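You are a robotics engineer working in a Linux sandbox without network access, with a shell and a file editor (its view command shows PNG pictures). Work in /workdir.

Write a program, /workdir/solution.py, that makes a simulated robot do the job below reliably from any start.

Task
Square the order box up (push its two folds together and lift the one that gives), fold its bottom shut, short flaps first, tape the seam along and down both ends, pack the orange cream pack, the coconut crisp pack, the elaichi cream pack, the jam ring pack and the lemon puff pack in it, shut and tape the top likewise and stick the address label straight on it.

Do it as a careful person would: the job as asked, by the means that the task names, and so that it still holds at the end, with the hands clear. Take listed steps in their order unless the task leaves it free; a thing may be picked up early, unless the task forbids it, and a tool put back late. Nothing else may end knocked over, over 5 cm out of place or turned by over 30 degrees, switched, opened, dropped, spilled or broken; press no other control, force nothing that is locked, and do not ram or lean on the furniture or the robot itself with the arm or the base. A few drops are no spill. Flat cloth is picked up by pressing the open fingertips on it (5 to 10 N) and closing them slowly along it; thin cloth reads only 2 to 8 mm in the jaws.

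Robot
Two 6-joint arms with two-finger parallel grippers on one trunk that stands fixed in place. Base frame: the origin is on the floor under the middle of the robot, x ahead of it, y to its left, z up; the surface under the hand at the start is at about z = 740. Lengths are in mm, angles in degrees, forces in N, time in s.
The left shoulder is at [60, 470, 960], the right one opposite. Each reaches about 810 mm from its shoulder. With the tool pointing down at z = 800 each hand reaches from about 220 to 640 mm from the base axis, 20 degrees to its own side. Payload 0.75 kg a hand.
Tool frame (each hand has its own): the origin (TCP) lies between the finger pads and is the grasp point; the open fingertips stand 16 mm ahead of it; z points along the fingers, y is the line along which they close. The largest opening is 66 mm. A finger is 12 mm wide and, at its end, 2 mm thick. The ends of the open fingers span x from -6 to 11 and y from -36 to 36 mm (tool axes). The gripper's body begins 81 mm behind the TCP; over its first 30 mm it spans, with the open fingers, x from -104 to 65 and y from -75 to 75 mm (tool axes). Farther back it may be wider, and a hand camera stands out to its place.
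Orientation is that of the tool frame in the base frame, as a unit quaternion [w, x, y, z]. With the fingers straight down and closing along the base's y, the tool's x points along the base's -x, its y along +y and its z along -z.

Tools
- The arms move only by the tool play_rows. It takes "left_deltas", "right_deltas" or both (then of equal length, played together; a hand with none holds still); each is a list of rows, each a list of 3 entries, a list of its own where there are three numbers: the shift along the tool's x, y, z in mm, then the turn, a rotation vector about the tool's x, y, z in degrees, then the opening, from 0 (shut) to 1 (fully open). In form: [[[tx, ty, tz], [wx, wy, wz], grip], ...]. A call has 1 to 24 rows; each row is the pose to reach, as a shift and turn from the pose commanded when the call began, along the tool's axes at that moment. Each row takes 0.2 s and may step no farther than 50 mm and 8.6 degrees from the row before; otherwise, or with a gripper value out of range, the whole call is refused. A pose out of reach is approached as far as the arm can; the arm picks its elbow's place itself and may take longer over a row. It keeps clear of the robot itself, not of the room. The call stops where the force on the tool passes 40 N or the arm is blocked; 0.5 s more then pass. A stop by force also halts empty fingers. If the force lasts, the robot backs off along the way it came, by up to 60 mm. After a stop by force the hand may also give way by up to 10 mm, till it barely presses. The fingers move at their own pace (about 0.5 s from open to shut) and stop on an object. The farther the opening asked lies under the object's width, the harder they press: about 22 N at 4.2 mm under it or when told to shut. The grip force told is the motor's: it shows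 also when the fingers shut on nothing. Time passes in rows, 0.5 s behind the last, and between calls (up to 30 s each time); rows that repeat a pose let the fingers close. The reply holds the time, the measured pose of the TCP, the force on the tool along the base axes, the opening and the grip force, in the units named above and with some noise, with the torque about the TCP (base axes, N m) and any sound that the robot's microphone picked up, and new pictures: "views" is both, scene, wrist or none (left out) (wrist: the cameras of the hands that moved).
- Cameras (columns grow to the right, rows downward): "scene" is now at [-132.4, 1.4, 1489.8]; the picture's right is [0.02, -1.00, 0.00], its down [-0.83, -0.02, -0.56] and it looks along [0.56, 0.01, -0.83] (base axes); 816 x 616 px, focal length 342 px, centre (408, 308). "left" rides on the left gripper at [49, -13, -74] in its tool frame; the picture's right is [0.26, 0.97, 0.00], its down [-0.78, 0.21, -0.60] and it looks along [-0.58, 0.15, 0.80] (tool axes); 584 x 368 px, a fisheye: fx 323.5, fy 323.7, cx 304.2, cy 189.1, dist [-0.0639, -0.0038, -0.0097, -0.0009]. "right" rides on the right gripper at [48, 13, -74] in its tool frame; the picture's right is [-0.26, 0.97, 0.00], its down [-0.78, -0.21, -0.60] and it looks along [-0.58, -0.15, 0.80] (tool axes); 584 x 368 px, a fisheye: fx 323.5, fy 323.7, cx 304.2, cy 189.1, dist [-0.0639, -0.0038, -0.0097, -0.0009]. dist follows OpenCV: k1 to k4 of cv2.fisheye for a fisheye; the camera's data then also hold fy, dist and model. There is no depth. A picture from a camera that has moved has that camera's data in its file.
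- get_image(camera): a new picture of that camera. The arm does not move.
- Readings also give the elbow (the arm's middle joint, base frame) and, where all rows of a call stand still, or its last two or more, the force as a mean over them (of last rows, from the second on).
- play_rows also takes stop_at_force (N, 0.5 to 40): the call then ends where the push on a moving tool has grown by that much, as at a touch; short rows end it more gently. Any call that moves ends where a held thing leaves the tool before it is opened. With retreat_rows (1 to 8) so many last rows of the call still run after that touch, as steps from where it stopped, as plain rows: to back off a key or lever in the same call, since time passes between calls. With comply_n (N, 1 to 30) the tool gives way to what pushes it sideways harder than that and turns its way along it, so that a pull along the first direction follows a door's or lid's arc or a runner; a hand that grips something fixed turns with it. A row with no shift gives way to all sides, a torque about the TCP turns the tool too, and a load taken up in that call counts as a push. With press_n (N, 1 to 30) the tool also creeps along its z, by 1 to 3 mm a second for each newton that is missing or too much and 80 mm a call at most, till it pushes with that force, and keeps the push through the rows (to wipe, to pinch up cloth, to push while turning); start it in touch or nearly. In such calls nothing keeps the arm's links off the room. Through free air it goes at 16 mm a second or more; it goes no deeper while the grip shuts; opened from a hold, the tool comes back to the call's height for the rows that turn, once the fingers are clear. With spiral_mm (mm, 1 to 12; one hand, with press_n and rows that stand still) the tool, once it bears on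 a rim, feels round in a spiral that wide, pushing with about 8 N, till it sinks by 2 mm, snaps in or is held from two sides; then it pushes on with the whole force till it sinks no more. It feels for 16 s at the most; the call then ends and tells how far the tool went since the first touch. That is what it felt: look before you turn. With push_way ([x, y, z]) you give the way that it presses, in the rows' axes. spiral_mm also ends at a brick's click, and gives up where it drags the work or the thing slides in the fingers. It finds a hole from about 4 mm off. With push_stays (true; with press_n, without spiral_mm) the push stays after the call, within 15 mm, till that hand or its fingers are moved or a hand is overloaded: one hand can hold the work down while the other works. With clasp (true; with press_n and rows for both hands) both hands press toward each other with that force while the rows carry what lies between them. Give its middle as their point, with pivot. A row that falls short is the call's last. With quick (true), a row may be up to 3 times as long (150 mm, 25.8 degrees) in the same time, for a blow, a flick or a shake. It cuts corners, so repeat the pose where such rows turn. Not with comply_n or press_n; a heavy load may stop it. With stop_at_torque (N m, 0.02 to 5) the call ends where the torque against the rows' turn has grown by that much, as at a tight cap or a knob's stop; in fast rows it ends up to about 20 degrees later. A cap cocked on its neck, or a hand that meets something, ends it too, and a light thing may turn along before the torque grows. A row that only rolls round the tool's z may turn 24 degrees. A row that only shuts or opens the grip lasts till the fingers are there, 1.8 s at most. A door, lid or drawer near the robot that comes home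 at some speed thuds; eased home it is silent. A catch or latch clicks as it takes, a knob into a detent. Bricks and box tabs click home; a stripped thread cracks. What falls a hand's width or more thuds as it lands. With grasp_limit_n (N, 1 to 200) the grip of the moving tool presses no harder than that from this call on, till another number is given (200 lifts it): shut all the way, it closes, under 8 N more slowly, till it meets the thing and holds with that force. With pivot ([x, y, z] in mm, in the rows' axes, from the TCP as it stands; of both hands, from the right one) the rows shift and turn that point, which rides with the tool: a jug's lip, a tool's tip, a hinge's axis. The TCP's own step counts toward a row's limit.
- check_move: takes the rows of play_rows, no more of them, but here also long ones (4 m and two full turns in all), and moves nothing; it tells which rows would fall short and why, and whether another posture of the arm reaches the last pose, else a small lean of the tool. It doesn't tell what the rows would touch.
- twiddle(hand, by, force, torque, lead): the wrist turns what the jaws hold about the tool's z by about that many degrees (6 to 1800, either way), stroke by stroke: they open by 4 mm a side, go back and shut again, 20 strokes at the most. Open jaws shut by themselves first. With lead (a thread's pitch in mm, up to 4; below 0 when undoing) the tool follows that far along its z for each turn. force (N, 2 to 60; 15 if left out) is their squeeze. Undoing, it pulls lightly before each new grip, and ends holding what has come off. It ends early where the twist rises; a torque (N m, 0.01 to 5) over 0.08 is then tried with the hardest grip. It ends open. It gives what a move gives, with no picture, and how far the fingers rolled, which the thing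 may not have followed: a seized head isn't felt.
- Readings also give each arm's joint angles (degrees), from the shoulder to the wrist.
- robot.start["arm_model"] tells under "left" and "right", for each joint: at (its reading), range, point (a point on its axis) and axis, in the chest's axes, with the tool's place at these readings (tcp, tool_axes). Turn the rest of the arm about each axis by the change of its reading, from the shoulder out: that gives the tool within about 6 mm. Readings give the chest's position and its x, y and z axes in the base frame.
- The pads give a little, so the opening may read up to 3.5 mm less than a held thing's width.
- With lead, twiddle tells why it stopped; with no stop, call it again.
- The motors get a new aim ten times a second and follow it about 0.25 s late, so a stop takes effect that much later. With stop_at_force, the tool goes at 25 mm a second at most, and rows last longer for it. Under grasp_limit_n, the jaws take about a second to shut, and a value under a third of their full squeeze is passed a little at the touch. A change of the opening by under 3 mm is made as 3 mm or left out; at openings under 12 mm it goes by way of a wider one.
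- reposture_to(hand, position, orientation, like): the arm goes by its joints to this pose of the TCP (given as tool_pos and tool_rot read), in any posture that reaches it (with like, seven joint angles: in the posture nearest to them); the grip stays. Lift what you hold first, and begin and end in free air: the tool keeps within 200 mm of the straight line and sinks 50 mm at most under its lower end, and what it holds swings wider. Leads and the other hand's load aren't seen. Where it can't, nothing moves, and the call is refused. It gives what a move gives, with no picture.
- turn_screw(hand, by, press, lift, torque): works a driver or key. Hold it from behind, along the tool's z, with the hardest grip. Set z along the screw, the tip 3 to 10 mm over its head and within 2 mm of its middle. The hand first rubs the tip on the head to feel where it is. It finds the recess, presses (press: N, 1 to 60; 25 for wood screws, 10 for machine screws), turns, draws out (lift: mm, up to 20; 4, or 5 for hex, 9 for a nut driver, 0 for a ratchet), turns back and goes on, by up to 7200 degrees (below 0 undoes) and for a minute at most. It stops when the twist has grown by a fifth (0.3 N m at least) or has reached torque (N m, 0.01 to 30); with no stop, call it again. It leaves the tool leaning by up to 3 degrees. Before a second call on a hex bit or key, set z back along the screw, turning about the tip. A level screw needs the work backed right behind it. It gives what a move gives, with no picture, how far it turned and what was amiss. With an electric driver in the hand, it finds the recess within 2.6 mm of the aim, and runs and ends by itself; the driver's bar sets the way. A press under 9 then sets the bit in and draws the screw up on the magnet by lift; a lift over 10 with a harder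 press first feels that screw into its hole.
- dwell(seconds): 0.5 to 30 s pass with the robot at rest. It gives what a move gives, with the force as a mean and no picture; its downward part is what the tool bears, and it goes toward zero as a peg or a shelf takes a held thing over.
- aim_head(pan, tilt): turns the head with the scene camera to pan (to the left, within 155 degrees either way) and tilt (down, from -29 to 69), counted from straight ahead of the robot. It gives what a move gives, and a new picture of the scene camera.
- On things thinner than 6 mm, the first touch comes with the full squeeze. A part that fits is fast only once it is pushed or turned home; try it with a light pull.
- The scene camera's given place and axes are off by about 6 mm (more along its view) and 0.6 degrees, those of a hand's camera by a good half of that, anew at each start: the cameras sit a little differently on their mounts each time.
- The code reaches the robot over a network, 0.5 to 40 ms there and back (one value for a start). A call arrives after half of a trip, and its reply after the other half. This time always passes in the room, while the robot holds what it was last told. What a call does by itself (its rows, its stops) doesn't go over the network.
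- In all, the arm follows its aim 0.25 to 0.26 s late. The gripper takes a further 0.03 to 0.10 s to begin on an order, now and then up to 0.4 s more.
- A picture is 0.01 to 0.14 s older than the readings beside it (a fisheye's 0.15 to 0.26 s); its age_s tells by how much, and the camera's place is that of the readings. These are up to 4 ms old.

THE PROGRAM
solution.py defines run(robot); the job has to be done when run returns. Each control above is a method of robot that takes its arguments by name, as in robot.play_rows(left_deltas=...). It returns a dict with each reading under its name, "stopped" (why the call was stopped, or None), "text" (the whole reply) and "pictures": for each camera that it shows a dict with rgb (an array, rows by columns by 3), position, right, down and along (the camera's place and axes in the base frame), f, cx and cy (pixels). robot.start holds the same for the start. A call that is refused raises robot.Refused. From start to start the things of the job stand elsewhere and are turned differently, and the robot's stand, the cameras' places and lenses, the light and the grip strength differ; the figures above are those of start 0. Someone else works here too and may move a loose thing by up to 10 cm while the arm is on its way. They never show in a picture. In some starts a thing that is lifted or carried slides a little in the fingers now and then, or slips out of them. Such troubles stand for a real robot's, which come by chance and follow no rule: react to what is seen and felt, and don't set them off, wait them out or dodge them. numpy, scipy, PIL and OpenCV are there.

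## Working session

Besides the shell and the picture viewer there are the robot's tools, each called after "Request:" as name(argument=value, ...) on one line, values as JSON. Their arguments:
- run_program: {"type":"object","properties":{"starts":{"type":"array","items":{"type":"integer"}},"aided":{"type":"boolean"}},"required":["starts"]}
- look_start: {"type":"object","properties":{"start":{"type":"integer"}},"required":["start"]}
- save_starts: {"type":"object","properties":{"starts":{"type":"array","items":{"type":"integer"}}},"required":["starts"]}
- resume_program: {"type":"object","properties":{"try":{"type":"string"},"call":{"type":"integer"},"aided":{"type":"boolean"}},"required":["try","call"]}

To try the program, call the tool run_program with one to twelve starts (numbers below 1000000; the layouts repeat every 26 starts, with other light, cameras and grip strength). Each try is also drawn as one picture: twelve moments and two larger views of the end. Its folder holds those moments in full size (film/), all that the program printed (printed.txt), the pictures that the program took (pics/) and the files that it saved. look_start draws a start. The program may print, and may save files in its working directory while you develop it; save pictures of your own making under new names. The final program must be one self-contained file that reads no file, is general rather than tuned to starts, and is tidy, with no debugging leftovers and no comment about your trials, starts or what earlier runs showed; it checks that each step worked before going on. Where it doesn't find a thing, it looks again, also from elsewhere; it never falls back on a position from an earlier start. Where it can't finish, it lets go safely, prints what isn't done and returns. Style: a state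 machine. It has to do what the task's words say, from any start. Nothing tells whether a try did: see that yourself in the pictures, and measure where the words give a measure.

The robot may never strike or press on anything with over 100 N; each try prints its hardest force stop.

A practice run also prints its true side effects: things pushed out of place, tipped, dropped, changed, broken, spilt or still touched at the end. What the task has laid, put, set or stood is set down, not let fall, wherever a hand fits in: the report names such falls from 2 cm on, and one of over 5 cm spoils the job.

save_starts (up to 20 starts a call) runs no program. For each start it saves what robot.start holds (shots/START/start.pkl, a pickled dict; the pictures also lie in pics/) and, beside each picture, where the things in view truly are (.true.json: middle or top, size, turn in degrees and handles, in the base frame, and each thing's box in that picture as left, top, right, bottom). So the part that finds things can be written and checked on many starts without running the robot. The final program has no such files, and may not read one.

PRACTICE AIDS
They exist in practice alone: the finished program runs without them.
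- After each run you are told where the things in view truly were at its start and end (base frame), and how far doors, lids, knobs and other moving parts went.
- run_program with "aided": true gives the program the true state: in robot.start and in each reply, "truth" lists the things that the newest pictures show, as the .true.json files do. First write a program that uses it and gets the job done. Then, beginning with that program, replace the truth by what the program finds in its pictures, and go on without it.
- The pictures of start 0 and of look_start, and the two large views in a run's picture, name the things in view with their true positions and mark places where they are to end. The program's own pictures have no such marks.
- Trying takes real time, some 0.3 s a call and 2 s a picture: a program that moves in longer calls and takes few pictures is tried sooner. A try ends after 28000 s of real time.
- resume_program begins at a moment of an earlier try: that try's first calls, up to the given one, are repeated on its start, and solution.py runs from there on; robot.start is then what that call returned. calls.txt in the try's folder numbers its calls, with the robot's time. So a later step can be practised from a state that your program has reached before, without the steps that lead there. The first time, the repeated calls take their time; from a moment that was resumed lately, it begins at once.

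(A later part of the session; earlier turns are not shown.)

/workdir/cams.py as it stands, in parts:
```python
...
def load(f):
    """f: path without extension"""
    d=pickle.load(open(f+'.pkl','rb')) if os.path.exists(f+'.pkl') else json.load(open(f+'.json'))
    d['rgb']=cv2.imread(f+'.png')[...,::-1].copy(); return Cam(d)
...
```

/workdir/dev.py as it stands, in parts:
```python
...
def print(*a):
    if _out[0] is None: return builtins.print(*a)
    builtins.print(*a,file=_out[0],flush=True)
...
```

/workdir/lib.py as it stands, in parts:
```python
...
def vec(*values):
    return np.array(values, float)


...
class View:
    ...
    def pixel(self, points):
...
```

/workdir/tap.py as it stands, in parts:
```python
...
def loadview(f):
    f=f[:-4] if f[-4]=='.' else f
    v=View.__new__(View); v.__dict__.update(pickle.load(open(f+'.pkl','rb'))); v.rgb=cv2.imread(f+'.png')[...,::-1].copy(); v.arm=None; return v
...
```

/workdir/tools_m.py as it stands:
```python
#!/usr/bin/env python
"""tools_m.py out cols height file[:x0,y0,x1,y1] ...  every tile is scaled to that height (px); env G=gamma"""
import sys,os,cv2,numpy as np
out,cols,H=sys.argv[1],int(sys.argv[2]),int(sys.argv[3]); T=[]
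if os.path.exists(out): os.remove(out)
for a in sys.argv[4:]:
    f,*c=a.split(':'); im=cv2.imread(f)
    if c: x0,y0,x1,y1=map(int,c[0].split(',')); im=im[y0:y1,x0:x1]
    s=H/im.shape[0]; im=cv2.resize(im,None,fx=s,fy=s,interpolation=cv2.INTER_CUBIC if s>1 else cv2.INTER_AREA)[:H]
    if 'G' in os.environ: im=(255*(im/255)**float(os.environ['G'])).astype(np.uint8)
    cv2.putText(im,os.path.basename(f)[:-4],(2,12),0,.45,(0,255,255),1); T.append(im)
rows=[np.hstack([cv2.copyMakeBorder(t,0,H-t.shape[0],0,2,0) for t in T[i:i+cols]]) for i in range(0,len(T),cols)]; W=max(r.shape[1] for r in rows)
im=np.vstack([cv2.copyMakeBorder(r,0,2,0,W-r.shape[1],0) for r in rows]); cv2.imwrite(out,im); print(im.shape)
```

```bash
cd /workdir; cat steps.py
```

```text
from tap import *
O=np.zeros(3)
def both(b,*W,**k): return b.move({b.left:[w[0] for w in W],b.right:[w[1] for w in W]},**k)
def keys(K,n=6):
    for k0,k1 in zip(K,K[1:]): yield k1,np.linspace(k0,k1,n)[1:]
def site(b):
    p,B,_=true_box(b); l=unit(B[:,0]*vec(1,1,0)); l=l if l@vec(-1,1,0)>0 else -l
    return p,l,np.cross(Z,l)
def blocks(b,top=1030,gun=True):
    T=b.robot.truth; p,l,w=site(b); B=b.blocks; B.update(box=Block((p[0],p[1],(740+top)/2),(268,188,top-740),np.column_stack([l,w,Z])),leaflet=Block((800,150,860),(180,480,240)))
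    for n,size in(('order tray',(335,170,100)),('address label',(90,120,10)),('red tape gun',(310,125,60))):
        t=T.get(n)
        if t and (gun or 'gun' not in n): B[n]=Block(t.get('centre') or t['middle'],size,turn(Z*t['yaw']))
def reach(b,arm,route): travel(b,arm,posture_for(arm,route)); say(arm.name,I(arm.q))
def lean(way,a): return -Z*cosd(a)-unit(way)*sind(a)
def yaw_by_flaps(b,c1,psi1,loads=(1,1)):
    c,l,_=site(b); psi=heading(l)
    def at(c,psi,up,g):
        l=turn(Z*psi)[:,0]; return [(c+s*l*132+Z*(122+up),frame(-Z,l),g,O) for s in(1,-1)]
    blocks(b)
    for i,a in enumerate(b.arms): reach(b,a,[w[i] for w in(at(c,psi,50,.6),at(c,psi,0,0),at(c1,psi1,0,0))])
    both(b,at(c,psi,50,.6),wait=2); both(b,at(c,psi,0,.6),step=15); both(b,at(c,psi,0,0),wait=4); show(b,'pinch',*b.arms)
    for a,f in zip(b.arms,loads): a.load=(f,O)
    both(b,at(c,psi,12,0),*[at(c+(c1-c)*k,psi+(psi1-psi)*k,12,0) for k in np.linspace(0,1,8)[1:]],step=15,spin=4); show(b,'turned',*b.arms)
    both(b,at(c1,psi1,0,0),step=6)
    for a in b.arms: a.load=(0,O)
    both(b,at(c1,psi1,0,0),wait=1); both(b,at(c1,psi1,0,.6),wait=3); show(b,'down')
def short_flaps(b,deep=142):
    p,l,w=site(b)
    def flap(a,t,out=0,r=55,f=0):
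        res=[]
        for s,arm in zip((1,-1),b.arms):
            n=s*l*cosd(a)+Z*sind(a); T=frame(lean(s*l,t+(15*(a<60) if s>0 else 0)) if s>0 else lean(-l*min(1,a/90+.3)+w*max(0,1-a/90),t+10*max(0,1-a/90)),w*s); arm.contact=vec(8 if a<80 else 2,0,17)
            res.append((p+s*l*130+Z*49+r*(Z*cosd(a)-s*l*sind(a))+n*(4+out)-T@arm.contact,T,.5,-n*f))
        return res
    K=[(0,15,15,66,0),(0,15,0,66,0),(45,15,0,62,4),(90,15,0,58,5),(115,15,0,58,5),(deep,15,0,58,5)]
    blocks(b)
    for i,a in enumerate(b.arms): reach(b,a,[flap(*k)[i] for k in [(0,15,25,90)]+K])
    for k,ks in keys([(0,15,25,90,0)]+K): both(b,*[flap(*k) for k in ks],step=10); show(b,k,*b.arms)
    b.call('dwell',seconds=20); show(b,'held')
    both(b,flap(115,15,0,58,2),flap(90,15),flap(70,15),flap(45,15,0,80),step=15); 
    both(b,flap(15,20,0,115)); show(b,'free')
def long_flaps(b):
    p,l,w=site(b); L,R=b.arms
    def flap(a,out=0,f=0,gap=12,roll=0):
        res=[]
        for s,arm in((-1,L),(1,R)):
            n=s*w*cosd(a)+Z*sind(a)
            if s<0: T=turn(l*roll)@turn(Z*-25)@frame(lean(l,35-a/4.5),w); arm.contact=vec(8-12*np.clip(a/60,0,1),-22,17)
            else: T=frame(lean(w-l*.6,45),l); arm.contact=min((vec(-4,0,17),vec(8,0,17)),key=lambda c:n@T@c)
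            res.append((p+l*(45-s*gap)+s*w*90+Z*53+69*(Z*cosd(a)-s*w*sind(a))+n*(4+out)-T@arm.contact,T,.66 if s<0 else 0,-n*f))
        return res
    K=[(0,0,0,12,0),(20,0,5,12,5),(45,0,6,20,20),(70,0,6,28,20),(85,0,7,30,12),(90,0,7,30,0)]
    blocks(b)
    for i,a in enumerate(b.arms): t=flap(0,17)[i]; reach(b,a,[(t[0]+Z*40,t[1]),t]+[flap(*k)[i] for k in K])
    both(b,[(*a.goal,t[2]) for a,t in zip(b.arms,flap(0))],wait=2); both(b,flap(0,17))
    for k,ks in keys(K):
        st=both(b,*[flap(*k) for k in ks],step=10); show(b,k,*b.arms)
        if st: return
    b.look(); b.call('dwell',seconds=10); show(b,'held')
    q,T=L.goal; L.contact=TIP*Z; b.go(L,(q,T,None,-Z*15)); show(b,'press',L)
    q,T=R.goal; b.go(R,(q,T,None,O),(q+Z*30-l*10+w*10,T),(q+Z*70-l*40+w*40,T)); show(b,'alone',L)
    blocks(b,945); travel(b,R,REST['right']); b.look(); show(b,'end',L)

def guard(f):
    def run(robot):
        try: f(robot)
        except Exception as e:
            if robot.__class__.__name__=='Fake': raise
            import traceback; say('FAILED',repr(e),[t.lineno for t in traceback.extract_tb(e.__traceback__)])
    return run
def gun_in_hand(b,keep=True):
    g=b.robot.now.get('red tape gun'); R=b.right
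    if not g: say('   gun not seen'); return
    p,T=R.pose; c=T.T@(np.array(g['centre'])-p); d=T.T@(np.array(g['centre'])-g['handles'][0])
    a=np.degrees(np.arctan2(d[2],-d[0])); u=vec(-cosd(a),0,sind(a)); G=np.column_stack([u,Y,np.cross(u,Y)])
    say('   gun pivot %.1f twist %.1f'%(a,(d[1]-17.3)/1.63),'centre',I(G.T@c))
    if keep:
        R.gun=G; R.contact=c+G@vec(141.5,-50.5,0); R.load=(4.5,c+G@vec(25,0,0))
        R.carried=c+np.vstack([lattice((-153,-100,-40),(-30,-5),(-20,20)),lattice((-20,34,90),(-48,8,62),(-29,29)),lattice((125,153),(-62,-22),(-29,29))])@G.T
def gun_pose(b,p,d,a,f=O):
    u=-Z*cosd(a)-d*sind(a); v=-d*cosd(a)+Z*sind(a); T=np.column_stack([u,v,np.cross(u,v)])@b.right.gun.T
    return p-T@b.right.contact,T,0,f
def take_gun(b,g):
    R=b.right; u,v,w=turn(Z*g['yaw']).T
    p=np.array(g['centre'])-u*55.3-v*17.3-Z*10; T=frame(-Z*cosd(30)+u*sind(30),v); R.contact=TIP*Z; b.gun_home=(p,T)
    b.go(R,(*R.goal,.7)); reach(b,R,[(p+Z*80,T),(p,T)]); b.go(R,(p,T),step=15); b.go(R,(p,T,0),wait=4); b.blocks.pop('red tape gun',0)
    R.load=(4.5,T.T@u*80); b.go(R,(p+Z*40,T),step=8); b.look(R); show(b,'lifted',R)
    u=vec(-cosd(30),0,sind(30)); R.gun=np.column_stack([u,Y,np.cross(u,Y)]); R.contact=R.gun@vec(197,-33,10); gun_in_hand(b)
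def roller(b):
    g=b.robot.now.get('red tape gun')
    if not g or b.robot.robot.__class__.__name__=='Fake': return 'gun?'
    p,l,w=site(b); c=np.array(g['centre']); d=unit(c-g['handles'][0]); n=unit(np.cross(d,-l)); m=np.cross(n,d)
    u=d*cosd(10.5)-m*sind(10.5); v=np.cross(n,u); r=c+141.5*u-50.5*v-p-Z*57
    R=b.right; q,T=R.pose; k=q+T@R.contact-p-Z*57
    return f'roller{I([r@l,r@w,r[2]])} a{np.degrees(np.arctan2(-u@l,-u[2])):.0f} kin{I([k@l,k@w,k[2]])} push{I([R.felt@l,R.felt@w,R.felt[2]])} F{I([R.force@l,R.force@w,R.force[2]])} o{R.opening:.0f} {extra(b.robot.reply)}'
def put_gun(b):
    R=b.right; p,T=b.gun_home; T=T@turn(Y*-3)
    reach(b,R,[(p+Z*150,T),(p,T)]); b.go(R,(p+Z*20,T),step=15); b.go(R,(p+Z*2,T),step=5); R.load=(0,O); R.carried=np.zeros((0,3)); R.contact=TIP*Z
    b.go(R,(p,T,.7),wait=3); b.go(R,(p+Z*90,T)); b.blocks['red tape gun']=Block(p+Z*10+unit(T[:,2]*vec(1,1,0))*55,(310,125,60),turn(Z*heading(T[:,2])))
def peek(b,arm,target,way,dist=200):
    opts=[]
    for up in(Z,-Z,X,-X,Y,-Y):
        if abs(up@unit(way))>.9: continue
        opts+=[q for q in postures(arm.shoulder,*lookpose(arm,target,way,dist,up)) if joint_room(q)>6 and clearance(b,arm,q)>25]
    if not opts: say('no view'); return
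    travel(b,arm,min(opts,key=lambda q:np.abs(q-arm.q).sum())); return b.look(arm)
def place_point(arm,q,point):
    q=q.copy()
    for _ in range(12):
        p,T=chain(arm.shoulder,q)[:2]; at=p+T@arm.contact
        q[:3]+=np.linalg.solve(jacobian(arm.shoulder,q,at)[:3,:3],point-at)
    return q
def flip(b,arm,q1,n=5):
    q0=arm.goal_q; P=[(lambda p,T:p+T@arm.contact)(*chain(arm.shoulder,q)[:2]) for q in(q0,q1)]
    for k in np.linspace(0,1,n+1)[1:]:
        q=place_point(arm,q0+(q1-q0)*k,P[0]+(P[1]-P[0])*k); b.swing(arm,q); say(b.robot.n,I(q),I(arm.q),roller(b)); gun_in_hand(b,False)
def flip(b,arm,q1,n=5):
    q0=arm.goal_q; P=[(lambda p,T:p+T@arm.contact)(*chain(arm.shoulder,q)[:2]) for q in(q0,q1)]
    for k in np.linspace(0,1,n+1)[1:]: b.swing(arm,place_point(arm,q0+(q1-q0)*k,P[0]+(P[1]-P[0])*k))
def tape(b,a0=-15,a1=70):
    L,R=b.arms; p,l,w=site(b); top=p+Z*57
    def at(e,z,a=0,fe=0,fz=0,ew=0): return gun_pose(b,top+l*e+Z*z+w*ew,l,a,l*fe-Z*fz)
    def go(*K):
        for k in K: st=b.go(R,at(*k),step=8,wait=1); say(b.robot.n,k,roller(b).split('F(')[0],b.robot.reply.get('heard',''),st or '')
    K=[(-165,60,a0),(-165,-50,a0),(-146,-50,a0,3),(-124,-50,a0,8),(-124,-25,a0,8),(-124,6,a0,8),(-150,6,a0),(-150,34,-10),(-111,34,-10),(-111,14,-10),(-111,14,-10,0,7),(-80,12,-10,0,7),(-45,12,-10,0,7),(-45,12,-10),(-45,36,-10)]
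    route=[at(*k) for k in K]; q=[q for q in postures(R.shoulder,*route[0][:2])][0]; travel(b,R,q); go(*K[1:9]); b.look(R); go(*K[9:]); b.look()
    q,T=L.goal; b.go(L,(q,T,None,O),(q+Z*20,T),step=10); T=frame(lean(l*.5-w,18),l+w*.5); q=top-w*80+l*40-T@vec(-4,0,17); L.contact=vec(-4,0,17)
    b.go(L,(q+Z*25,T,.1)); b.go(L,(q,T),(q,T,None,-Z*18),step=10); show(b,'hold',L)
    flip(b,R,postures(R.shoulder,*at(-45,40,24)[:2])[1])
    go((-50,12,24),(-50,12,24,0,7),(30,12,26,0,7),(90,12,38,0,7),(124,12,48,0,7),(128,16,52),(165,16,62),(160,-8,a1),(146,-8,a1,-6),(146,-55,a1,-6),(175,-55,60),(200,-35,52),(208,0,48),(208,60,45))
    q,T=L.goal; b.go(L,(q,T,None,O),(q+Z*30,T),step=10)
def put_gun(b):
    R=b.right; p,T=b.gun_home; T=T@turn(Y*-3)
    q=max(postures(R.shoulder,p+Z*20,T),key=joint_room); hi=R.solve(p+Z*130,T,q); say(I(q),I(hi))
    travel(b,R,hi); flip(b,R,q,3); b.go(R,(p+Z*2,T),step=5); R.load=(0,O); R.carried=np.zeros((0,3)); R.contact=TIP*Z
    b.go(R,(p,T,.7),wait=3); flip(b,R,R.solve(p+Z*90,T),3); b.blocks['red tape gun']=Block(p+Z*10+unit(T[:,2]*vec(1,1,0))*55,(310,125,60),turn(Z*heading(T[:,2])))

def yaw_by_walls(b,c1,psi1,z=27,off=55,f=4):
    c,l,_=site(b); psi=heading(l); sg=np.sign(psi1-psi)
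    def at(c,psi,out,f=0,up=0):
        l,w,_=turn(Z*psi).T; res=[]
        for s,a in zip((1,-1),b.arms):
            T=frame(lean(s*l,24),-w*s); a.contact=vec(-4,0,17); res.append((c+s*l*(134+out)+s*w*sg*off+Z*(z+up)-T@a.contact,T,.8,-s*l*f))
        return res
    W=[at(c+(c1-c)*k,psi+(psi1-psi)*k,0,f) for k in np.linspace(0,1,10)]
    for i,a in enumerate(b.arms): reach(b,a,[w[i] for w in [at(c,psi,20,0,60),at(c,psi,15)]+W])
    both(b,at(c,psi,15)); both(b,*W[:5],step=12,spin=3); show(b,'half',*b.arms); both(b,*W[5:],step=12,spin=3); show(b,'turned',*b.arms)
    both(b,at(c1,psi1,0),at(c1,psi1,15),at(c1,psi1,20,0,70)); b.look(); show(b,'free')
def turn_over(b,c1,way=1,f=10):
    c,l,w=site(b); p0=c-Z*14
    def at(x,y,z,a,t,f,out=0):
        res=[]; up=turn(l*a*way)@Z; t0=t if a<90 else -t
        for s,arm in zip((1,-1),b.arms):
            T=frame(-s*l*cosd(t0)-up*sind(t0),np.cross(-s*l,up)); arm.contact=vec(2-6*np.clip(t0/10,-1,1),0,17)
            res.append((vec(x,y,z)+s*l*(133+out)-T@arm.contact,T,1 if s<0 else 0,-s*l*f))
        return res
    m=(p0+c1)[:2]/2
    K=[(*p0,0,15,f),(*p0[:2],925,0,5,f),(*m,930,45,0,f),(*m,930,90,0,f),(*m,930,135,0,f),(*c1[:2],915,180,0,f),(*c1[:2],850,180,10,f),(*c1[:2],809,180,12,f)]
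    first=[(w[0]+Z*60,w[1]) for w in at(*p0,0,15,0,30)]
    for i,a in enumerate(b.arms): reach(b,a,[first[i]]+[at(*k)[i] for _,ks in keys(K) for k in ks])
    both(b,at(*p0,0,15,0,30),wait=2); both(b,at(*p0,0,15,0,3),at(*K[0]),step=10,wait=2); show(b,'clasp',*b.arms)
    for k,ks in keys(K,8): both(b,*[at(*k) for k in ks],step=15); show(b,I(k[2:5]),*b.arms)
    k=K[-1][:5]; both(b,at(*k,0),at(*k,0,25),step=10); show(b,'down'); both(b,[(w[0]+Z*100,w[1]) for w in at(*k,0,40)]); b.look(); show(b,'end')
_site=site
def site(b):
    T=b.robot.now
    if 'inside' in T and 'order box' in T and sum('wall' in n or 'flap' in n for n in T)<3:
        t=T['order box']; l=turn(Z*t['yaw'])[:,0]; l=l if l@vec(-1,1,0)>0 else -l; w=np.cross(Z,l); c=np.array(t['centre'],float); i=np.array(T['inside'].get('top') or T['inside']['centre'])
        return c+w*92*np.sign((i-c)@w),l,w
    return _site(b)

def short_pose(b,p,l,w):
    def flap(a,out=0,r=55,f=0,t=15):
        res=[]
        for s,arm in zip((1,-1),b.arms):
            n=s*l*cosd(a)+Z*sind(a); T=frame(lean(s*l,t+15*np.clip(1-a/60,0,1)),w*s); arm.contact=vec(8 if a<80 else 2,0,17)
            res.append((p+s*l*130+Z*49+r*(Z*cosd(a)-s*l*sind(a))+n*(4+out)-T@arm.contact,T,.5,-n*f))
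        return res
    return flap

PACKS=['orange cream pack','coconut crisp pack','elaichi cream pack','jam ring pack','lemon puff pack']
def packs_in(b,c,l,w):
    say("  ",*[n[:3]+I([(np.array(t["centre"])-c)@l,(np.array(t["centre"])-c)@w,t["centre"][2],t["yaw"],t["tilt"]]) for n,t in b.robot.now.items() if n in PACKS and t["centre"][1]<250]); return
    for n in PACKS:
        t=b.robot.now.get(n)
        if t: d=np.array(t['centre'])-c; say('   ',n[:6],I([d@l,d@w,t['centre'][2]]),t['yaw'],t['tilt'],t['foot_top_z'],{k:v for k,v in t.items() if k not in('name','box','centre','size','yaw','tilt','foot_top_z')} or '')
def pack_one(b,name,c,l,w,e0,e1,probe=False,t=20):
    L=b.left; k=b.robot.truth[name]; u=turn(Z*k['yaw'])[:,0]; u=u if u[1]>0 else -u; p=np.array(k['centre']); L.contact=Z*10
    def at(p,u,g=None): T=frame(lean(u,t),np.cross(u,Z)); return p-T@L.contact,T,g
    def inb(e,z,g=None): return at(vec(c[0],c[1],z)+l*e-w*8,w,g)
    hi=p*vec(1,1,0)+Z*985
    route=[at(p+Z*90,u),at(p,u),at(hi,u),inb(e0,985),inb(e0,772),inb(e1,772)]
    b.go(L,(*L.goal,.87)); reach(b,L,route)
    if probe:
        for dz in(20,10):
            b.go(L,at(p+Z*dz,u),step=15); b.go(L,at(p+Z*dz,u,0),wait=6,grasp_limit_n=8); say('probe',dz,L.opening); b.go(L,at(p+Z*dz,u,.87),wait=3,grasp_limit_n=200)
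    b.go(L,at(p,u),step=15); show(b,'at',L); b.go(L,at(p,u,.6),wait=3); L.load=(1.2,L.contact); b.go(L,at(p+Z*30,u),step=10); b.go(L,at(hi,u),inb(e0,985)); show(b,'over',L)
    b.look(); packs_in(b,c,l,w)
    b.go(L,inb(e0,830)); b.go(L,inb(e0,773),inb(e1,773),inb(e1,770),step=10); show(b,'in',L); L.load=(0,O)
    b.go(L,inb(e1,770,.8),wait=3); b.look(L); b.go(L,inb(e1,830),step=15); b.go(L,inb(e1*.5,985)); b.look(L); packs_in(b,c,l,w)
def site(b):
    p,B,e=true_box(b); l=unit(B[:,0]*vec(1,1,0)); l=l if l@vec(-1,1,0)>0 else -l
    if e>5: say('SITE BAD',e)
    return p,l,np.cross(Z,l)
def pack_one(b,name,c,l,w,e0,e1,floor,t=20):
    L=b.left; k=b.robot.truth[name]; u=turn(Z*k['yaw'])[:,0]; u=u if u[1]>0 else -u; p=np.array(k['centre'])+Z*11; L.contact=vec(2,0,13)
    def at(p,u,g=None): T=frame(lean(u,t),np.cross(u,Z)); return p-T@L.contact,T,g
    def inb(e,z,g=None): return at(vec(c[0],c[1],z)+l*e-w*10,w,g)
    hi=p*vec(1,1,0)+Z*995; z=floor+33
    route=[at(p+Z*90,u),at(p,u),at(hi,u),inb(e0,995),inb(e0,z),inb(e1,z)]
    b.go(L,(*L.goal,.87)); reach(b,L,route)
    b.go(L,at(p,u),step=15); b.go(L,at(p,u,.6),wait=3); L.load=(1.2,L.contact); b.go(L,at(p+Z*30,u),step=10); b.go(L,at(hi,u),inb(e0,995))
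    b.go(L,inb(e0,z+50)); b.go(L,inb(e0,z+4),inb(e1,z+4),inb(e1,z),step=10); show(b,'in',L); L.load=(0,O)
    b.go(L,inb(e1,z,.8),wait=3); b.look(L); b.go(L,inb(e1,z+50),step=15); b.go(L,inb(e1*.5,995)); packs_in(b,*site(b))
def top_flaps(b):
    p,l,w=site(b); L,R=b.arms
    def short(s,a,t,out=0,r=58,f=0,g=.5,e=0):
        arm=L if s>0 else R; n=s*l*cosd(a)+Z*sind(a); T=frame(lean(l,t+15*np.clip(1-a/60,0,1)),w) if s>0 else frame(lean(-l,30*(1-a/90)),l); arm.contact=vec(8 if a<80 else 2,0,17) if s>0 else vec(2,2,17); g=g*(s>0)
        return (p+s*l*130+w*e+Z*49+r*(Z*cosd(a)-s*l*sind(a))+n*(4+out)-T@arm.contact,T,g,-n*f)
    def long(s,a,out=0,f=0,gap=12,roll=0,mid=45):
        arm=L if s<0 else R; n=s*w*cosd(a)+Z*sind(a)
        if s<0: T=turn(l*roll)@turn(Z*-25)@frame(lean(l,35-a/4.5),w); arm.contact=vec(8-12*np.clip(a/60,0,1),-22,17)
        else: T=frame(lean(w-l*.6,45),l); arm.contact=min((vec(-4,0,17),vec(8,0,17)),key=lambda c:n@T@c)
        return (p+l*(mid-s*gap)+s*w*90+Z*53+71*(Z*cosd(a)-s*w*sind(a))+n*(4+out)-T@arm.contact,T,.66 if s<0 else 0,-n*f)
    K=[(0,15,25,90,0),(0,15,15,66,0),(0,15,0,66,0),(45,15,0,62,3),(90,15,0,58,3)]; KL=[(90,15,0,58,3),(115,15,0,58,4),(142,15,0,58,5)]; KR=[(90,15,0,58,3,0,0),(90,15,0,25,6,0,12),(94,15,0,25,16,0,12)]
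    blocks(b,945,False)
    for a,s,more in((L,1,KL),(R,-1,KR)): reach(b,a,[short(s,*k) for k in K+more])
    for k,ks in keys(K): both(b,*[(short(1,*k),short(-1,*k)) for k in ks],step=10); show(b,k,*b.arms)
    for k,ks in keys(KL): b.go(L,*[short(1,*k) for k in ks],step=10); show(b,k,L)
    for k,ks in keys(KR): b.go(R,*[short(-1,*k) for k in ks],step=10); show(b,k,R)
    b.call('dwell',seconds=10); b.go(L,*[short(1,*k) for k in[(115,15,0,58,2),(90,15),(70,15),(45,15,0,80),(15,20,0,115)]],step=15); b.look(); show(b,'free')
    K=[(0,17,0,12,0,0),(0,0,0,12,0,0),(20,0,4,12,5,0),(50,0,5,20,20,10)]; K2=[K[-1],(70,0,6,28,20,30),(85,0,7,30,12,45),(90,0,7,30,0,45)]
    for a,s in((L,-1),(R,1)):
        if s>0:
            q,T=R.goal; b.go(R,(q,T,None,O),(q+Z*25,T),(q+Z*110-l*50,T),step=15); show(b,'let go')
        t=long(s,*K[0]); reach(b,a,[(t[0]+Z*40,t[1])]+[long(s,*k) for k in K+K2]); b.go(a,(*a.goal,t[2]),wait=2); b.go(a,t)
        for k,ks in keys(K): b.go(a,*[long(s,*k) for k in ks],step=10); show(b,k,a)
        b.look()
    for k,ks in keys(K2): both(b,*[(long(-1,*k),long(1,*k)) for k in ks],step=10); show(b,k,*b.arms)
    b.look(); b.call('dwell',seconds=10); show(b,'held')
    q,T=L.goal; L.contact=TIP*Z; b.go(L,(q,T,None,-Z*15)); show(b,'press',L)
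    q,T=R.goal; b.go(R,(q,T,None,O),(q+Z*30-l*10+w*10,T),(q+Z*70-l*40+w*40,T)); show(b,'alone',L)
    blocks(b,860,False); travel(b,R,REST['right']); b.look(); show(b,'end',L)
def take_gun(b,g):
    R=b.right; u,v,w=turn(Z*g['yaw']).T
    p=np.array(g['centre'])-u*55.3-v*17.3-Z*10; T=frame(-Z*cosd(30)+u*sind(30),v); R.contact=TIP*Z; b.gun_home=(p,T)
    b.go(R,(*R.goal,.7)); q=max(postures(R.shoulder,p,T),key=joint_room); travel(b,R,R.solve(p+Z*90,T,q)); flip(b,R,q,3); b.go(R,(p,T,0),wait=4); b.blocks.pop('red tape gun',0)
    R.load=(4.5,T.T@u*80); flip(b,R,R.solve(p+Z*60,T),2); b.look(R); show(b,'lifted',R)
    u=vec(-cosd(30),0,sind(30)); R.gun=np.column_stack([u,Y,np.cross(u,Y)]); R.contact=R.gun@vec(197,-33,10)
    if b.robot.robot.__class__.__name__=='Fake': c=R.gun@vec(55,17,10); R.carried=c+np.vstack([lattice((-153,-100,-40),(-30,-5),(-20,20)),lattice((-20,34,90),(-48,8,62),(-29,29)),lattice((125,153),(-62,-22),(-29,29))])@R.gun.T
    else: gun_in_hand(b)
```

```bash
cd /workdir; cat runs/065_start1/solution.py; echo ------; cat runs/065_start1/out.txt | cut -c1-250; ls runs/065_start1/p runs/065_start1/snap
```

```text
import sys; sys.path.insert(0,'/workdir')
from steps import *
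import steps
@guard
def run(robot):
    b=restore(robot,'062_start1',563); L,R=b.arms; VERB[0]=False; fake=robot.__class__.__name__=='Fake'
    l=turn(Z*142.3)[:,0]; w=np.cross(Z,l); p=vec(370,-69,795); top=p+Z*56
    b.blocks['address label']=Block((650,-190,778),(140,100,76))
    peek(b,R,vec(590,-190,812),vec(.3,1,-.35),230); 
    R.contact=TIP*Z
    def at(q,d,t,g=None,s=SG): T=frame(d*cosd(t)-Z*sind(t),Z*s); return q-T@R.contact,T,g
    q=vec(593,-190,815); t=22
    def tel(): tell(b,'address')
    b.go(R,(*R.goal,.35)); reach(b,R,[at(q-X*40+Z*25,X,t),at(q,X,t),at(q-X*100+Z*40,X,t)]); b.go(R,at(q-X*25,X,t),step=10); b.look(R)
    b.go(R,at(q,X,t),step=6); b.look(R); b.go(R,at(q,X,t,0),wait=4); show(b,'pinch',R); b.look(R); tel()
    for k in(15,35,70): b.go(R,at(q-X*k*.7+Z*k*.8,X,t),step=5); say(k,armstr(R),b.robot.reply.get('heard')); b.look(); tel()
    b.look(R); b.go(R,at(q-X*70+Z*160,X,t)); b.look(); b.look(R); tel()
    for k in(-60,): say([I(x) for x in postures(R.shoulder,*at(top+l*k+w*48+Z*8,l,30)[:2])],[I(x) for x in postures(R.shoulder,*at(top-l*k+w*48+Z*8,-l,30)[:2])])
    P,T=R.pose; peek(b,L,P+X*60-Z*25,vec(0,-1,-.1),260); tel()
SG=1
------
right (43 37 107 -116 46 -126)
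581 pinch R(580 -189 830) lag(2 1 9) push(4 2 -7) F(-11 -6 12) o0 box(357 -53 794) l139/-0 w/-0 h/90 e3 btf=90 ftf=90 ltf=90 lw=92
   T address label {'centre': [639.0, -190.0, 822.0], 'size': [76.0, 114.0, 0.0], 'yaw': -91.0, 'tilt': 0, 'foot_top_z': [815.0, 828.0]}
15 R(568 -190 833) lag(0 0 0) push(1 0 0) F(3 2 -3) o0 None
   T address label {'centre': [626.0, -191.0, 823.0], 'size': [76.0, 114.0, 0.0], 'yaw': -91.0, 'tilt': 2, 'foot_top_z': [815.0, 831.0]}
35 R(554 -191 848) lag(0 -1 -1) push(0 0 0) F(2 2 -3) o0 None
   T address label {'centre': [611.0, -192.0, 831.0], 'size': [76.0, 114.0, 0.0], 'yaw': -91.0, 'tilt': 16, 'foot_top_z': [815.0, 846.0]}
70 R(532 -197 875) lag(3 -7 -2) push(-2 1 1) F(5 1 -4) o0 None
   T address label {'centre': [584.0, -199.0, 844.0], 'size': [76.0, 114.0, 0.0], 'yaw': -91.0, 'tilt': 34, 'foot_top_z': [815.0, 874.0]}
   T address label {'centre': [558.0, -192.0, 948.0], 'size': [76.0, 114.0, 0.0], 'yaw': -91.0, 'tilt': 37, 'foot_top_z': [917.0, 980.0]}
['(24 48 73 50 96 -40)', '(24 48 73 -130 -96 140)'] ['(81 48 73 -50 96 -140)', '(81 48 73 130 -96 40)']
   T address label {'centre': [559.0, -191.0, 951.0], 'size': [76.0, 114.0, 0.0], 'yaw': -91.0, 'tilt': 37, 'foot_top_z': [919.0, 982.0]}
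runs/065_start1/p:
563_scene.png
568_right.pkl
568_right.png
577_right.pkl
577_right.png
580_right.pkl
580_right.png
583_right.pkl
583_right.png
586_scene.pkl
586_scene.png
589_scene.pkl
589_scene.png
592_scene.pkl
592_scene.png
594_right.pkl
594_right.png
597_scene.pkl
597_scene.png
599_right.pkl
599_right.png
605_left.pkl
605_left.png

runs/065_start1/snap:
564.pkl
565.pkl
566.pkl
568.pkl
569.pkl
570.pkl
571.pkl
572.pkl
573.pkl
574.pkl
575.pkl
577.pkl
578.pkl
580.pkl
581.pkl
583.pkl
584.pkl
586.pkl
587.pkl
589.pkl
590.pkl
592.pkl
594.pkl
595.pkl
597.pkl
599.pkl
600.pkl
601.pkl
602.pkl
603.pkl
605.pkl
```

```bash
cd /workdir; for r in 024 028 030 036 038; do echo "=== $r"; cat runs/${r}_start1/solution.py; done
```

```text
=== 024
import sys; sys.path.insert(0,'/workdir')
from tap import *
def run(robot):
    b=restore(robot,'020_start1',63); L,R=b.arms; O=np.zeros(3); VERB[0]=False
    def both(*W,**k): b.move({L:[w[0] for w in W],R:[w[1] for w in W]},**k)
    def show(t=''):
        n=b.robot.now; say(b.robot.n,t,armstr(L),armstr(R),[n[k]['now'] for k in('left wall','right wall') if k in n][:1],n.get('order box',{}).get('centre'),n.get('order box',{}).get('tilt'))
    c,yaw=vec(414,95,740),2; ex,ey,_=turn(Z*yaw).T
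    RL=lambda a: frame(-Z*cosd(a)-ey*sind(a),-ex); RR=lambda a: frame(-Z*cosd(a)+ey*sind(a),ex)
    def at(th,f,s=0,aL=0,aR=0,dz=0,out=0):
        p=c+ey*(130-s); d=-ey*(260+180*cosd(th))+Z*176*(sind(th)-sind(2)); u=unit(d); k=8+4*sind(th)+out
        return tip(p+ey*k+Z*3,RL(aL),.8,ey*(u@ey)*f),tip(p+d-ey*k+Z*(3+dz),RR(aR),.8,-u*f)
    def sweep(a0,a1,**k):
        n=int(max(abs(a1[0]-a0[0])/3,abs(a1[2]-a0[2])/10))+2; both(*[at(*v) for v in np.linspace(a0,a1,n)[1:]],**k); show(a1[:2])
    both(at(2,0,out=10),step=10); both(at(2,0),at(2,5),step=5); both(at(2,15),at(5,15),wait=2); show()
    K=[(5,15,0,0,0,0),(10,12,0,0,0,0),(20,7,0,0,0,0),(40,4,0,10,0,-3),(55,4,0,15,0,-6),(55,4,140,15,0,-6),(70,4,140,30,0,-8),(80,4,140,40,-5,-8),(90,4,140,46,-10,-8)]
    for k0,k1 in zip(K,K[1:]): sweep(k0,k1)
    b.look(); show()
    k=K[-1]
    for k1 in((80,2,140,46,-5,-8),(70,1,140,46,0,-8),(60,0,140,46,0,-8),(50,0,140,46,0,-8),(90,4,140,46,-10,-8),(97,4,140,46,-15,-8),(104,4,140,46,-20,-8),(90,2,140,46,-10,-8),(80,1,140,46,-5,-8),(70,0,140,46,0,-8),(55,0,140,46,0,-8)):
        sweep(k,k1); k=k1
    b.call('dwell',seconds=10); show()
=== 028
import sys; sys.path.insert(0,'/workdir')
from tap import *
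def run(robot):
    b=restore(robot,'024_start1',76); L,R=b.arms; O=np.zeros(3); VERB[0]=False
    def ang():
        n=b.robot.now; return [n[k]['now'] for k in('left wall','right wall') if k in n][0]
    def show(t=''):
        n=b.robot.now; say(b.robot.n,t,armstr(R),ang(),n.get('order box',{}).get('centre'),n.get('order box',{}).get('tilt'))
    yaw=2; ex,ey,_=turn(Z*yaw).T
    RR=lambda a: frame(-Z*cosd(a)+ey*sind(a),ex)
    def at(th,f,out=0):
        w=-ey*cosd(th)+Z*sind(th); n=-ey*sind(th)-Z*cosd(th)
        a=np.interp(th,(70,90,105,135),(0,-10,-10,5)); Rr=RR(a)
        p=B+170*w+n*(4+out+10*np.tan(np.radians(max(0,101-a-th))))
        return (p-Rr@vec(8,0,17),Rr,.8,-w*f-n*min(f,1.5))
    def sweep(a0,a1,**k):
        n=int(abs(a1[0]-a0[0])/3)+2; b.go(R,*[at(*v) for v in np.linspace(a0,a1,n)[1:]],**k); show(a1[:2])
    c=vec(*b.robot.now['order box']['centre']); c[2]=744; B=c-ey*130
    b.go(R,at(92,8)); show()
    p,Rl=L.goal; b.go(L,(p+ey*20+Z*20,Rl,None,O),(p+ey*120+Z*150,Rl)); b.swing(L,REST['left']); show()
    th=92
    for top in(125,135,145):
        if top>125:
            c=vec(*b.robot.now['order box']['centre']); c[2]=744; B=c-ey*130
            if th<70: break
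            b.go(R,at(th,0,15),at(th,0,0),at(th,6),step=8); show()
        sweep((th,8),(105,6)); sweep((105,6),(115,4)); sweep((115,4),(top,2)); b.call('dwell',seconds=12); show('held')
        sweep((top,2),(105,2)); sweep((105,2),(90,2)); sweep((90,0,0),(75,0,5)); b.go(R,at(75,0,30),wait=5); show('free')
        b.call('dwell',seconds=5); b.look(); show('10s'); th=ang()
=== 030
import sys; sys.path.insert(0,'/workdir')
from tap import *
def run(robot):
    b=restore(robot,'028_start1',79); L,R=b.arms; O=np.zeros(3); VERB[0]=False
    def ang():
        n=b.robot.now; return [n[k]['now'] for k in('left wall','right wall') if k in n][0]
    def show(t=''):
        n=b.robot.now; say(b.robot.n,t,armstr(L),ang(),n.get('order box',{}).get('centre'),n.get('order box',{}).get('tilt'))
    yaw=2; ex,ey,_=turn(Z*yaw).T; RL=frame(-Z*cosd(22)-ey*sind(22),-ex)
    def at(th,f,up=0):
        w=-ey*cosd(th)+Z*sind(th)
        return (A-ey*50+180*w+Z*(4+up)-RL@vec(-4,0,17),RL,.8,-Z*f+ey*min(f,1.5)*(th<100))
    def sweep(a0,a1,**k):
        n=int(abs(a1[0]-a0[0])/3)+2; b.go(L,*[at(*v) for v in np.linspace(a0,a1,n)[1:]],**k); show(a1[:2])
    th=91
    for top in(125,135,145):
        c=vec(*b.robot.now['order box']['centre']); c[2]=744; A=c+ey*130
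        if top==125: b.swing(L,best(L,*at(th,0,50)[:2]))
        if th<70: break
        b.go(L,at(th,0,15),at(th,0,0),at(th,6),step=8); show()
        if top==125:
            p,Rr=R.goal; b.go(R,(p-ey*20,Rr,None,O),(p-ey*100+Z*100,Rr)); b.swing(R,REST['right']); show()
        sweep((th,6),(105,6)); sweep((105,6),(115,5)); sweep((115,5),(top,4)); b.call('dwell',seconds=12); show('held')
        sweep((top,4),(105,5)); sweep((105,5),(90,5)); b.go(L,at(90,0,0),at(90,0,20),step=5,wait=5); show('free')
        b.call('dwell',seconds=5); b.look(); show('10s'); th=ang()
=== 036
import sys; sys.path.insert(0,'/workdir')
from tap import *
def run(robot):
    b=restore(robot,'030_start1',104); L,R=b.arms; O=np.zeros(3); VERB[0]=False
    def both(*W,**k): return b.move({L:[w[0] for w in W],R:[w[1] for w in W]},**k)
    p0,B0=vec(421,-41,834),np.column_stack([turn(Z*2)[:,1],Z,turn(Z*2)[:,0]])
    def hands(p,B,tl,tr,f,out=0):
        res=[]
        for s,t in((1,tl),(-1,tr)):
            n=s*B[:,0]; T=frame(-n*cosd(t)-B[:,1]*sind(t),-B[:,2])
            res.append((p+B[:,1]*15+n*(133+out)-T@vec(2+6*s*np.clip(t/10,-1,1),0,17),T,.8,-n*f))
        return res
    def state(k):
        x,y,z,tip,yaw,tl,tr,f=k; return hands(vec(x,y,z),turn(Z*yaw)@turn(B0[:,0]*tip)@B0,tl,tr,f)
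    b.swing(L,REST['left'])
    W=hands(p0,B0,10,10,0,30)
    for a,w in zip(b.arms,W): b.swing(a,min(postures(a.shoulder,w[0]+Z*100,w[1]),key=lambda q:q[4])); say(I(a.q))
    both(W); both(hands(p0,B0,10,10,0,3),hands(p0,B0,10,10,8),step=10,wait=2); show(b,'clasp',L,R)
    K=[(*p0,0,0,10,10,8),(405,-40,860,0,0,10,10,8),(395,-55,930,30,0,5,5,8),(395,-55,930,60,0,0,0,8),(390,-55,900,90,0,0,0,8),(385,-55,900,90,20,12,-15,8),(385,-55,900,90,40,25,-30,8),(385,-55,900,90,62,38,-46,8),(385,-55,885,90,62,38,-46,8)]
    for k0,k1 in zip(K,K[1:]):
        both(*[state(k) for k in np.linspace(k0,k1,7)[1:]]); show(b,I(k1[3:5]),L,R); say(I(L.q),I(R.q))
    B=turn(Z*62)@turn(B0[:,0]*90)@B0; p=vec(385,-55,885)
    both(hands(p,B,38,-46,0),hands(p,B,38,-46,0,20),step=10); b.look(); show(b,'free')
    both([(w[0]-w[1][:,2]*70+Z*110,w[1]) for w in hands(p,B,38,-46,0,20)])
    for a in b.arms: b.swing(a,REST[a.name])
    b.look(); show(b,'end')
=== 038
import sys; sys.path.insert(0,'/workdir')
from tap import *
def run(robot):
    b=restore(robot,'036_start1',113); L,R=b.arms; O=np.zeros(3); VERB[0]=False
    def both(*W,**k): return b.move({L:[w[0] for w in W],R:[w[1] for w in W]},**k)
    G=[a.goal for a in b.arms]; l=unit((G[0][0]-G[1][0])*vec(1,1,0))
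    both([(p-Z*13,T) for p,T in G],step=6); show(b,'down',L,R)
    both([(p-Z*13,T,None,O) for p,T in G],[(p-Z*13+l*s*20,T) for s,(p,T) in zip((1,-1),G)],step=8); show(b,'free',L,R)
    both([(p+Z*60+l*s*40,T) for s,(p,T) in zip((1,-1),G)])
    p,B,_=true_box(b); l=unit(B[:,0]*vec(1,1,0)); w=np.cross(Z,l); 
    if p[2]<860: p=vec(393,-55,885)
    def flap(a,lean,out=0,r=55,up=0):
        res=[]
        for s in(1,-1):
            n=s*l*cosd(a)+Z*sind(a); T=frame(-Z*cosd(lean)-s*l*sind(lean),w*s)
            c=min((vec(-4,0,17),vec(8,0,17)),key=lambda c:n@T@c)
            res.append((p+s*l*130+Z*(49+up)+r*(Z*cosd(a)-s*l*sind(a))+n*(4+out)-T@c,T,.6,O))
        return res
    for a,t in zip(b.arms,flap(0,35,15,65)): b.swing(a,best(a,t[0]+unit(t[0]-p)*30,t[1]))
    both(flap(0,35,15,65)); b.look(); show(b,'ready'); say(I(L.q),I(R.q))
    K=[(0,35,0,65),(45,30,0,60),(90,25,0,55),(115,20,0,55),(135,15,0,55)]
    for k0,k1 in zip(K,K[1:]): both(*[flap(*k) for k in np.linspace(k0,k1,6)[1:]],step=10); show(b,k1,L,R); say(I(L.q),I(R.q))
    b.call('dwell',seconds=15); show(b,'held')
    both(flap(115,20),flap(90,20),flap(70,20),flap(60,20,20),step=10,wait=5); show(b,'free')
    both(flap(45,20,0,60,70))
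    for a in b.arms: b.swing(a,REST[a.name])
    b.look(); show(b,'end')
```

```bash
cd /workdir; ./tools_m.py tmp/m.png 3 400 runs/065_start1/p/597_scene.png runs/065_start1/p/599_right.png runs/065_start1/p/605_left.png runs/065_start1/p/577_right.png start0/pics/000_scene.png; cat start0/pics/000_scene.json | head -50; ls start0 start0/pics; python - <<'E'
import json,glob
for f in glob.glob('/workdir/shots/0/pics/*scene*.true.json'):
    d=json.load(open(f)); 
    for t in (d if isinstance(d,list) else d.get('things',d)): print(t)
E
```

```text
(804, 1806, 3)
{"position": [-132.4, 1.4, 1489.8], "right": [0.0184, -0.9998, 0.0], "down": [-0.8269, -0.0152, -0.5621], "along": [0.5621, 0.0103, -0.827], "f": 341.8, "cx": 408.0, "cy": 308.0, "age_s": 0.037}start0:
pics

start0/pics:
000_left.json
000_left.png
000_right.json
000_right.png
000_scene.json
000_scene.png
{'name': 'order box', 'centre': [471.0, 92.0, 742.0], 'size': [260.0, 106.0, 4.0], 'yaw': -98.0, 'tilt': 0, 'foot_top_z': [740.0, 743.0]}
{'name': 'orange cream pack', 'centre': [373.0, 400.0, 766.0], 'size': [135.0, 47.0, 44.0], 'yaw': -94.0, 'tilt': 0, 'foot_top_z': [744.0, 788.0], 'box': [228, 286, 282, 308]}
{'name': 'order box inside', 'top': [425.0, 98.0, 833.0], 'size': [248.0, 168.0], 'yaw': -98.0}
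{'name': 'coconut crisp pack', 'centre': [437.0, 400.0, 766.0], 'size': [135.0, 47.0, 44.0], 'yaw': -97.0, 'tilt': 0, 'foot_top_z': [744.0, 788.0], 'box': [234, 266, 287, 289]}
{'name': 'elaichi cream pack', 'centre': [500.0, 389.0, 766.0], 'size': [135.0, 47.0, 44.0], 'yaw': -93.0, 'tilt': 0, 'foot_top_z': [744.0, 788.0], 'box': [246, 249, 297, 270]}
{'name': 'jam ring pack', 'centre': [565.0, 389.0, 766.0], 'size': [135.0, 47.0, 44.0], 'yaw': -96.0, 'tilt': 0, 'foot_top_z': [744.0, 788.0], 'box': [252, 232, 300, 253]}
{'name': 'lemon puff pack', 'centre': [628.0, 378.0, 766.0], 'size': [135.0, 47.0, 44.0], 'yaw': -94.0, 'tilt': 0, 'foot_top_z': [744.0, 788.0], 'box': [260, 218, 309, 237]}
{'name': 'address label', 'centre': [687.0, -190.0, 815.0], 'size': [76.0, 114.0, 0.0], 'yaw': -90.0, 'tilt': 0, 'foot_top_z': [814.0, 816.0], 'box': [464, 199, 492, 218]}
{'name': 'order box back bottom flap', 'centre': [350.0, -74.0, 752.0], 'handles': [[307.0, -111.0, 752.0]], 'moves': 'turns', 'axis': [-0.13, -0.99, 0.0], 'pivot': [395.0, -80.0, 752.0], 'now': 0.0, 'shut_open': [90.0, 0.0], 'box': [388, 290, 491, 333]}
{'name': 'order box back wall', 'centre': [448.0, -87.0, 752.0], 'moves': 'turns', 'axis': [-0.99, 0.13, 0.0], 'pivot': [431.0, -215.0, 750.0], 'now': 178.0, 'shut_open': [90.0, 0.0], 'box': [392, 260, 493, 303]}
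{'name': 'order box front bottom flap', 'centre': [373.0, 105.0, 742.0], 'handles': [[342.0, 152.0, 742.0]], 'moves': 'turns', 'axis': [0.13, 0.99, 0.0], 'pivot': [419.0, 99.0, 742.0], 'now': 0.0, 'shut_open': [90.0, 0.0], 'box': [319, 292, 417, 325]}
{'name': 'order box left bottom flap', 'centre': [383.0, 144.0, 749.0], 'handles': [[342.0, 120.0, 750.0]], 'moves': 'turns', 'axis': [-0.13, -0.99, 0.03], 'pivot': [428.0, 138.0, 749.0], 'now': 0.0, 'shut_open': [90.0, 0.0], 'box': [319, 282, 392, 318]}
{'name': 'order box left wall', 'centre': [477.0, 131.0, 749.0], 'moves': 'turns', 'axis': [-0.99, 0.13, 0.0], 'pivot': [465.0, 42.0, 750.0], 'now': 2.0, 'shut_open': [90.0, 0.0], 'box': [327, 255, 399, 289]}
{'name': 'order box back top flap', 'centre': [546.0, -100.0, 752.0], 'handles': [[583.0, -105.0, 752.0]], 'moves': 'turns', 'axis': [0.13, 0.99, 0.0], 'pivot': [500.0, -94.0, 752.0], 'now': 0.0, 'shut_open': [90.0, 0.0], 'box': [400, 238, 491, 271]}
{'name': 'order tray', 'centre': [501.0, 392.0, 746.0], 'size': [170.0, 335.0, 13.0], 'yaw': -95.0, 'tilt': 0, 'foot_top_z': [740.0, 753.0], 'box': [219, 220, 316, 317]}
{'name': 'order box front top flap', 'centre': [569.0, 79.0, 742.0], 'handles': [[606.0, 74.0, 742.0]], 'moves': 'turns', 'axis': [-0.13, -0.99, 0.0], 'pivot': [524.0, 85.0, 742.0], 'now': 0.0, 'shut_open': [90.0, 0.0]}
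```

View /workdir/tmp/m.png

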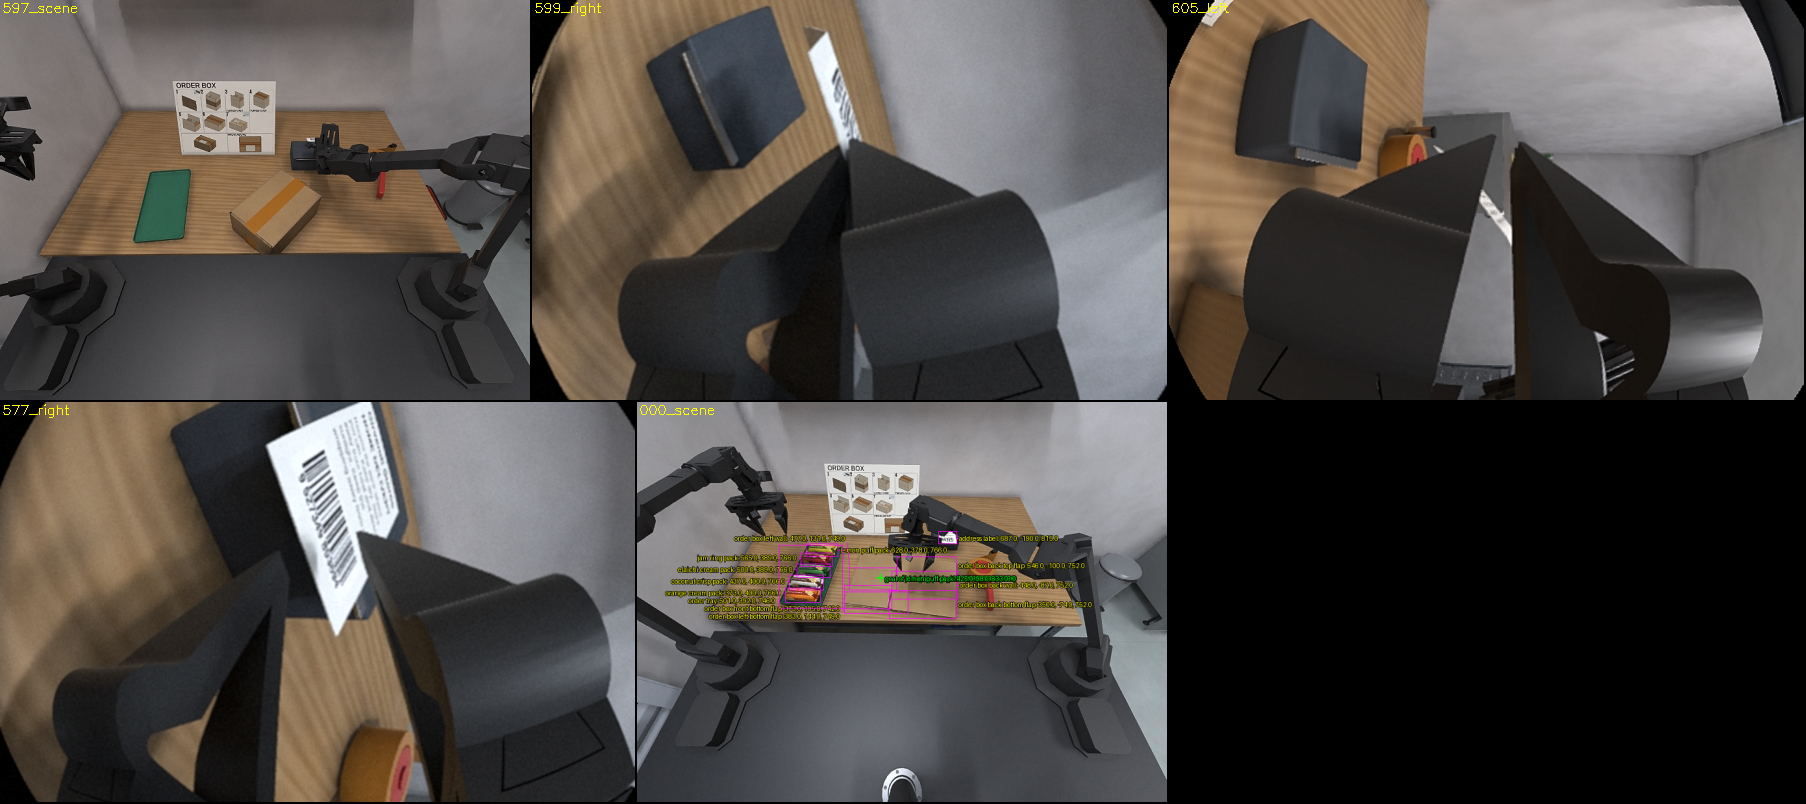

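```bash
cd /workdir; ls tmp | head -80; python - <<'E'
import sys,glob; sys.path.insert(0,'/workdir')
from tap import *
best=[]
for f in glob.glob('runs/*/p/*_[lr]*.pkl'):
    try: v=loadview(f)
    except: continue
    t=vec(745,60,800); u=v.pixel(t); d=np.linalg.norm(t-v.p)
    if 100<u[0]<480 and 60<u[1]<300 and (t-v.p)@v.R[:,2]>0: best.append((round(d),f))
print(sorted(best)[:12])
E
```

```text
a.py
dry
fit1.py
fit2.py
lay.py
m.png
m2.png
m3.png
scan1.py
sel.py
sel.txt
t.py
t1.py
t2.py
t3.pyTraceback (most recent call last):
  File "<stdin>", line 7, in <module>
  File "/workdir/lib.py", line 134, in pixel
    q = (np.asarray(points, float) - self.p) @ self.R
                                     ^^^^^^
AttributeError: 'View' object has no attribute 'p'
```

```bash
cd /workdir; python - <<'E'
import sys,glob; sys.path.insert(0,'/workdir')
from tap import *
best=[]
for f in glob.glob('runs/*/p/*_[lr]*.pkl'):
    try:
        v=loadview(f); t=vec(745,60,800); u=v.pixel(t); d=np.linalg.norm(t-v.p)
    except: continue
    if 100<u[0]<480 and 60<u[1]<300 and (t-v.p)@v.R[:,2]>0: best.append((round(d),f))
print(sorted(best)[:12])
E
ls runs/00[1-4]*/p | head -60
```

```text
[(312, 'runs/014_start1/p/033_right.pkl'), (312, 'runs/014_start2/p/033_right.pkl'), (312, 'runs/014_start27/p/033_right.pkl'), (312, 'runs/014_start5/p/033_right.pkl'), (312, 'runs/015_start1/p/039_right.pkl'), (354, 'runs/014_start1/p/035_right.pkl'), (354, 'runs/014_start2/p/035_right.pkl'), (354, 'runs/014_start27/p/035_right.pkl'), (354, 'runs/015_start1/p/042_right.pkl'), (355, 'runs/014_start5/p/035_right.pkl'), (391, 'runs/058_start1/p/425_left.pkl'), (455, 'runs/058_start1/p/408_left.pkl')]ls: cannot access 'runs/00[1-4]*/p': No such file or directory
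```

```bash
cd /workdir; ls runs/001* runs/002* runs/003* | head -60; ./tools_m.py tmp/m.png 2 600 runs/015_start1/p/039_right.png runs/015_start1/p/042_right.png runs/058_start1/p/425_left.png runs/065_start1/p/597_scene.png:250,110,440,250
```

```text
runs/002_start1:
pics

runs/003_start5:
calls.txt
film
film.png
pics
printed.txt
solution.py
(1204, 1908, 3)ls: cannot access 'runs/001*': No such file or directory
```

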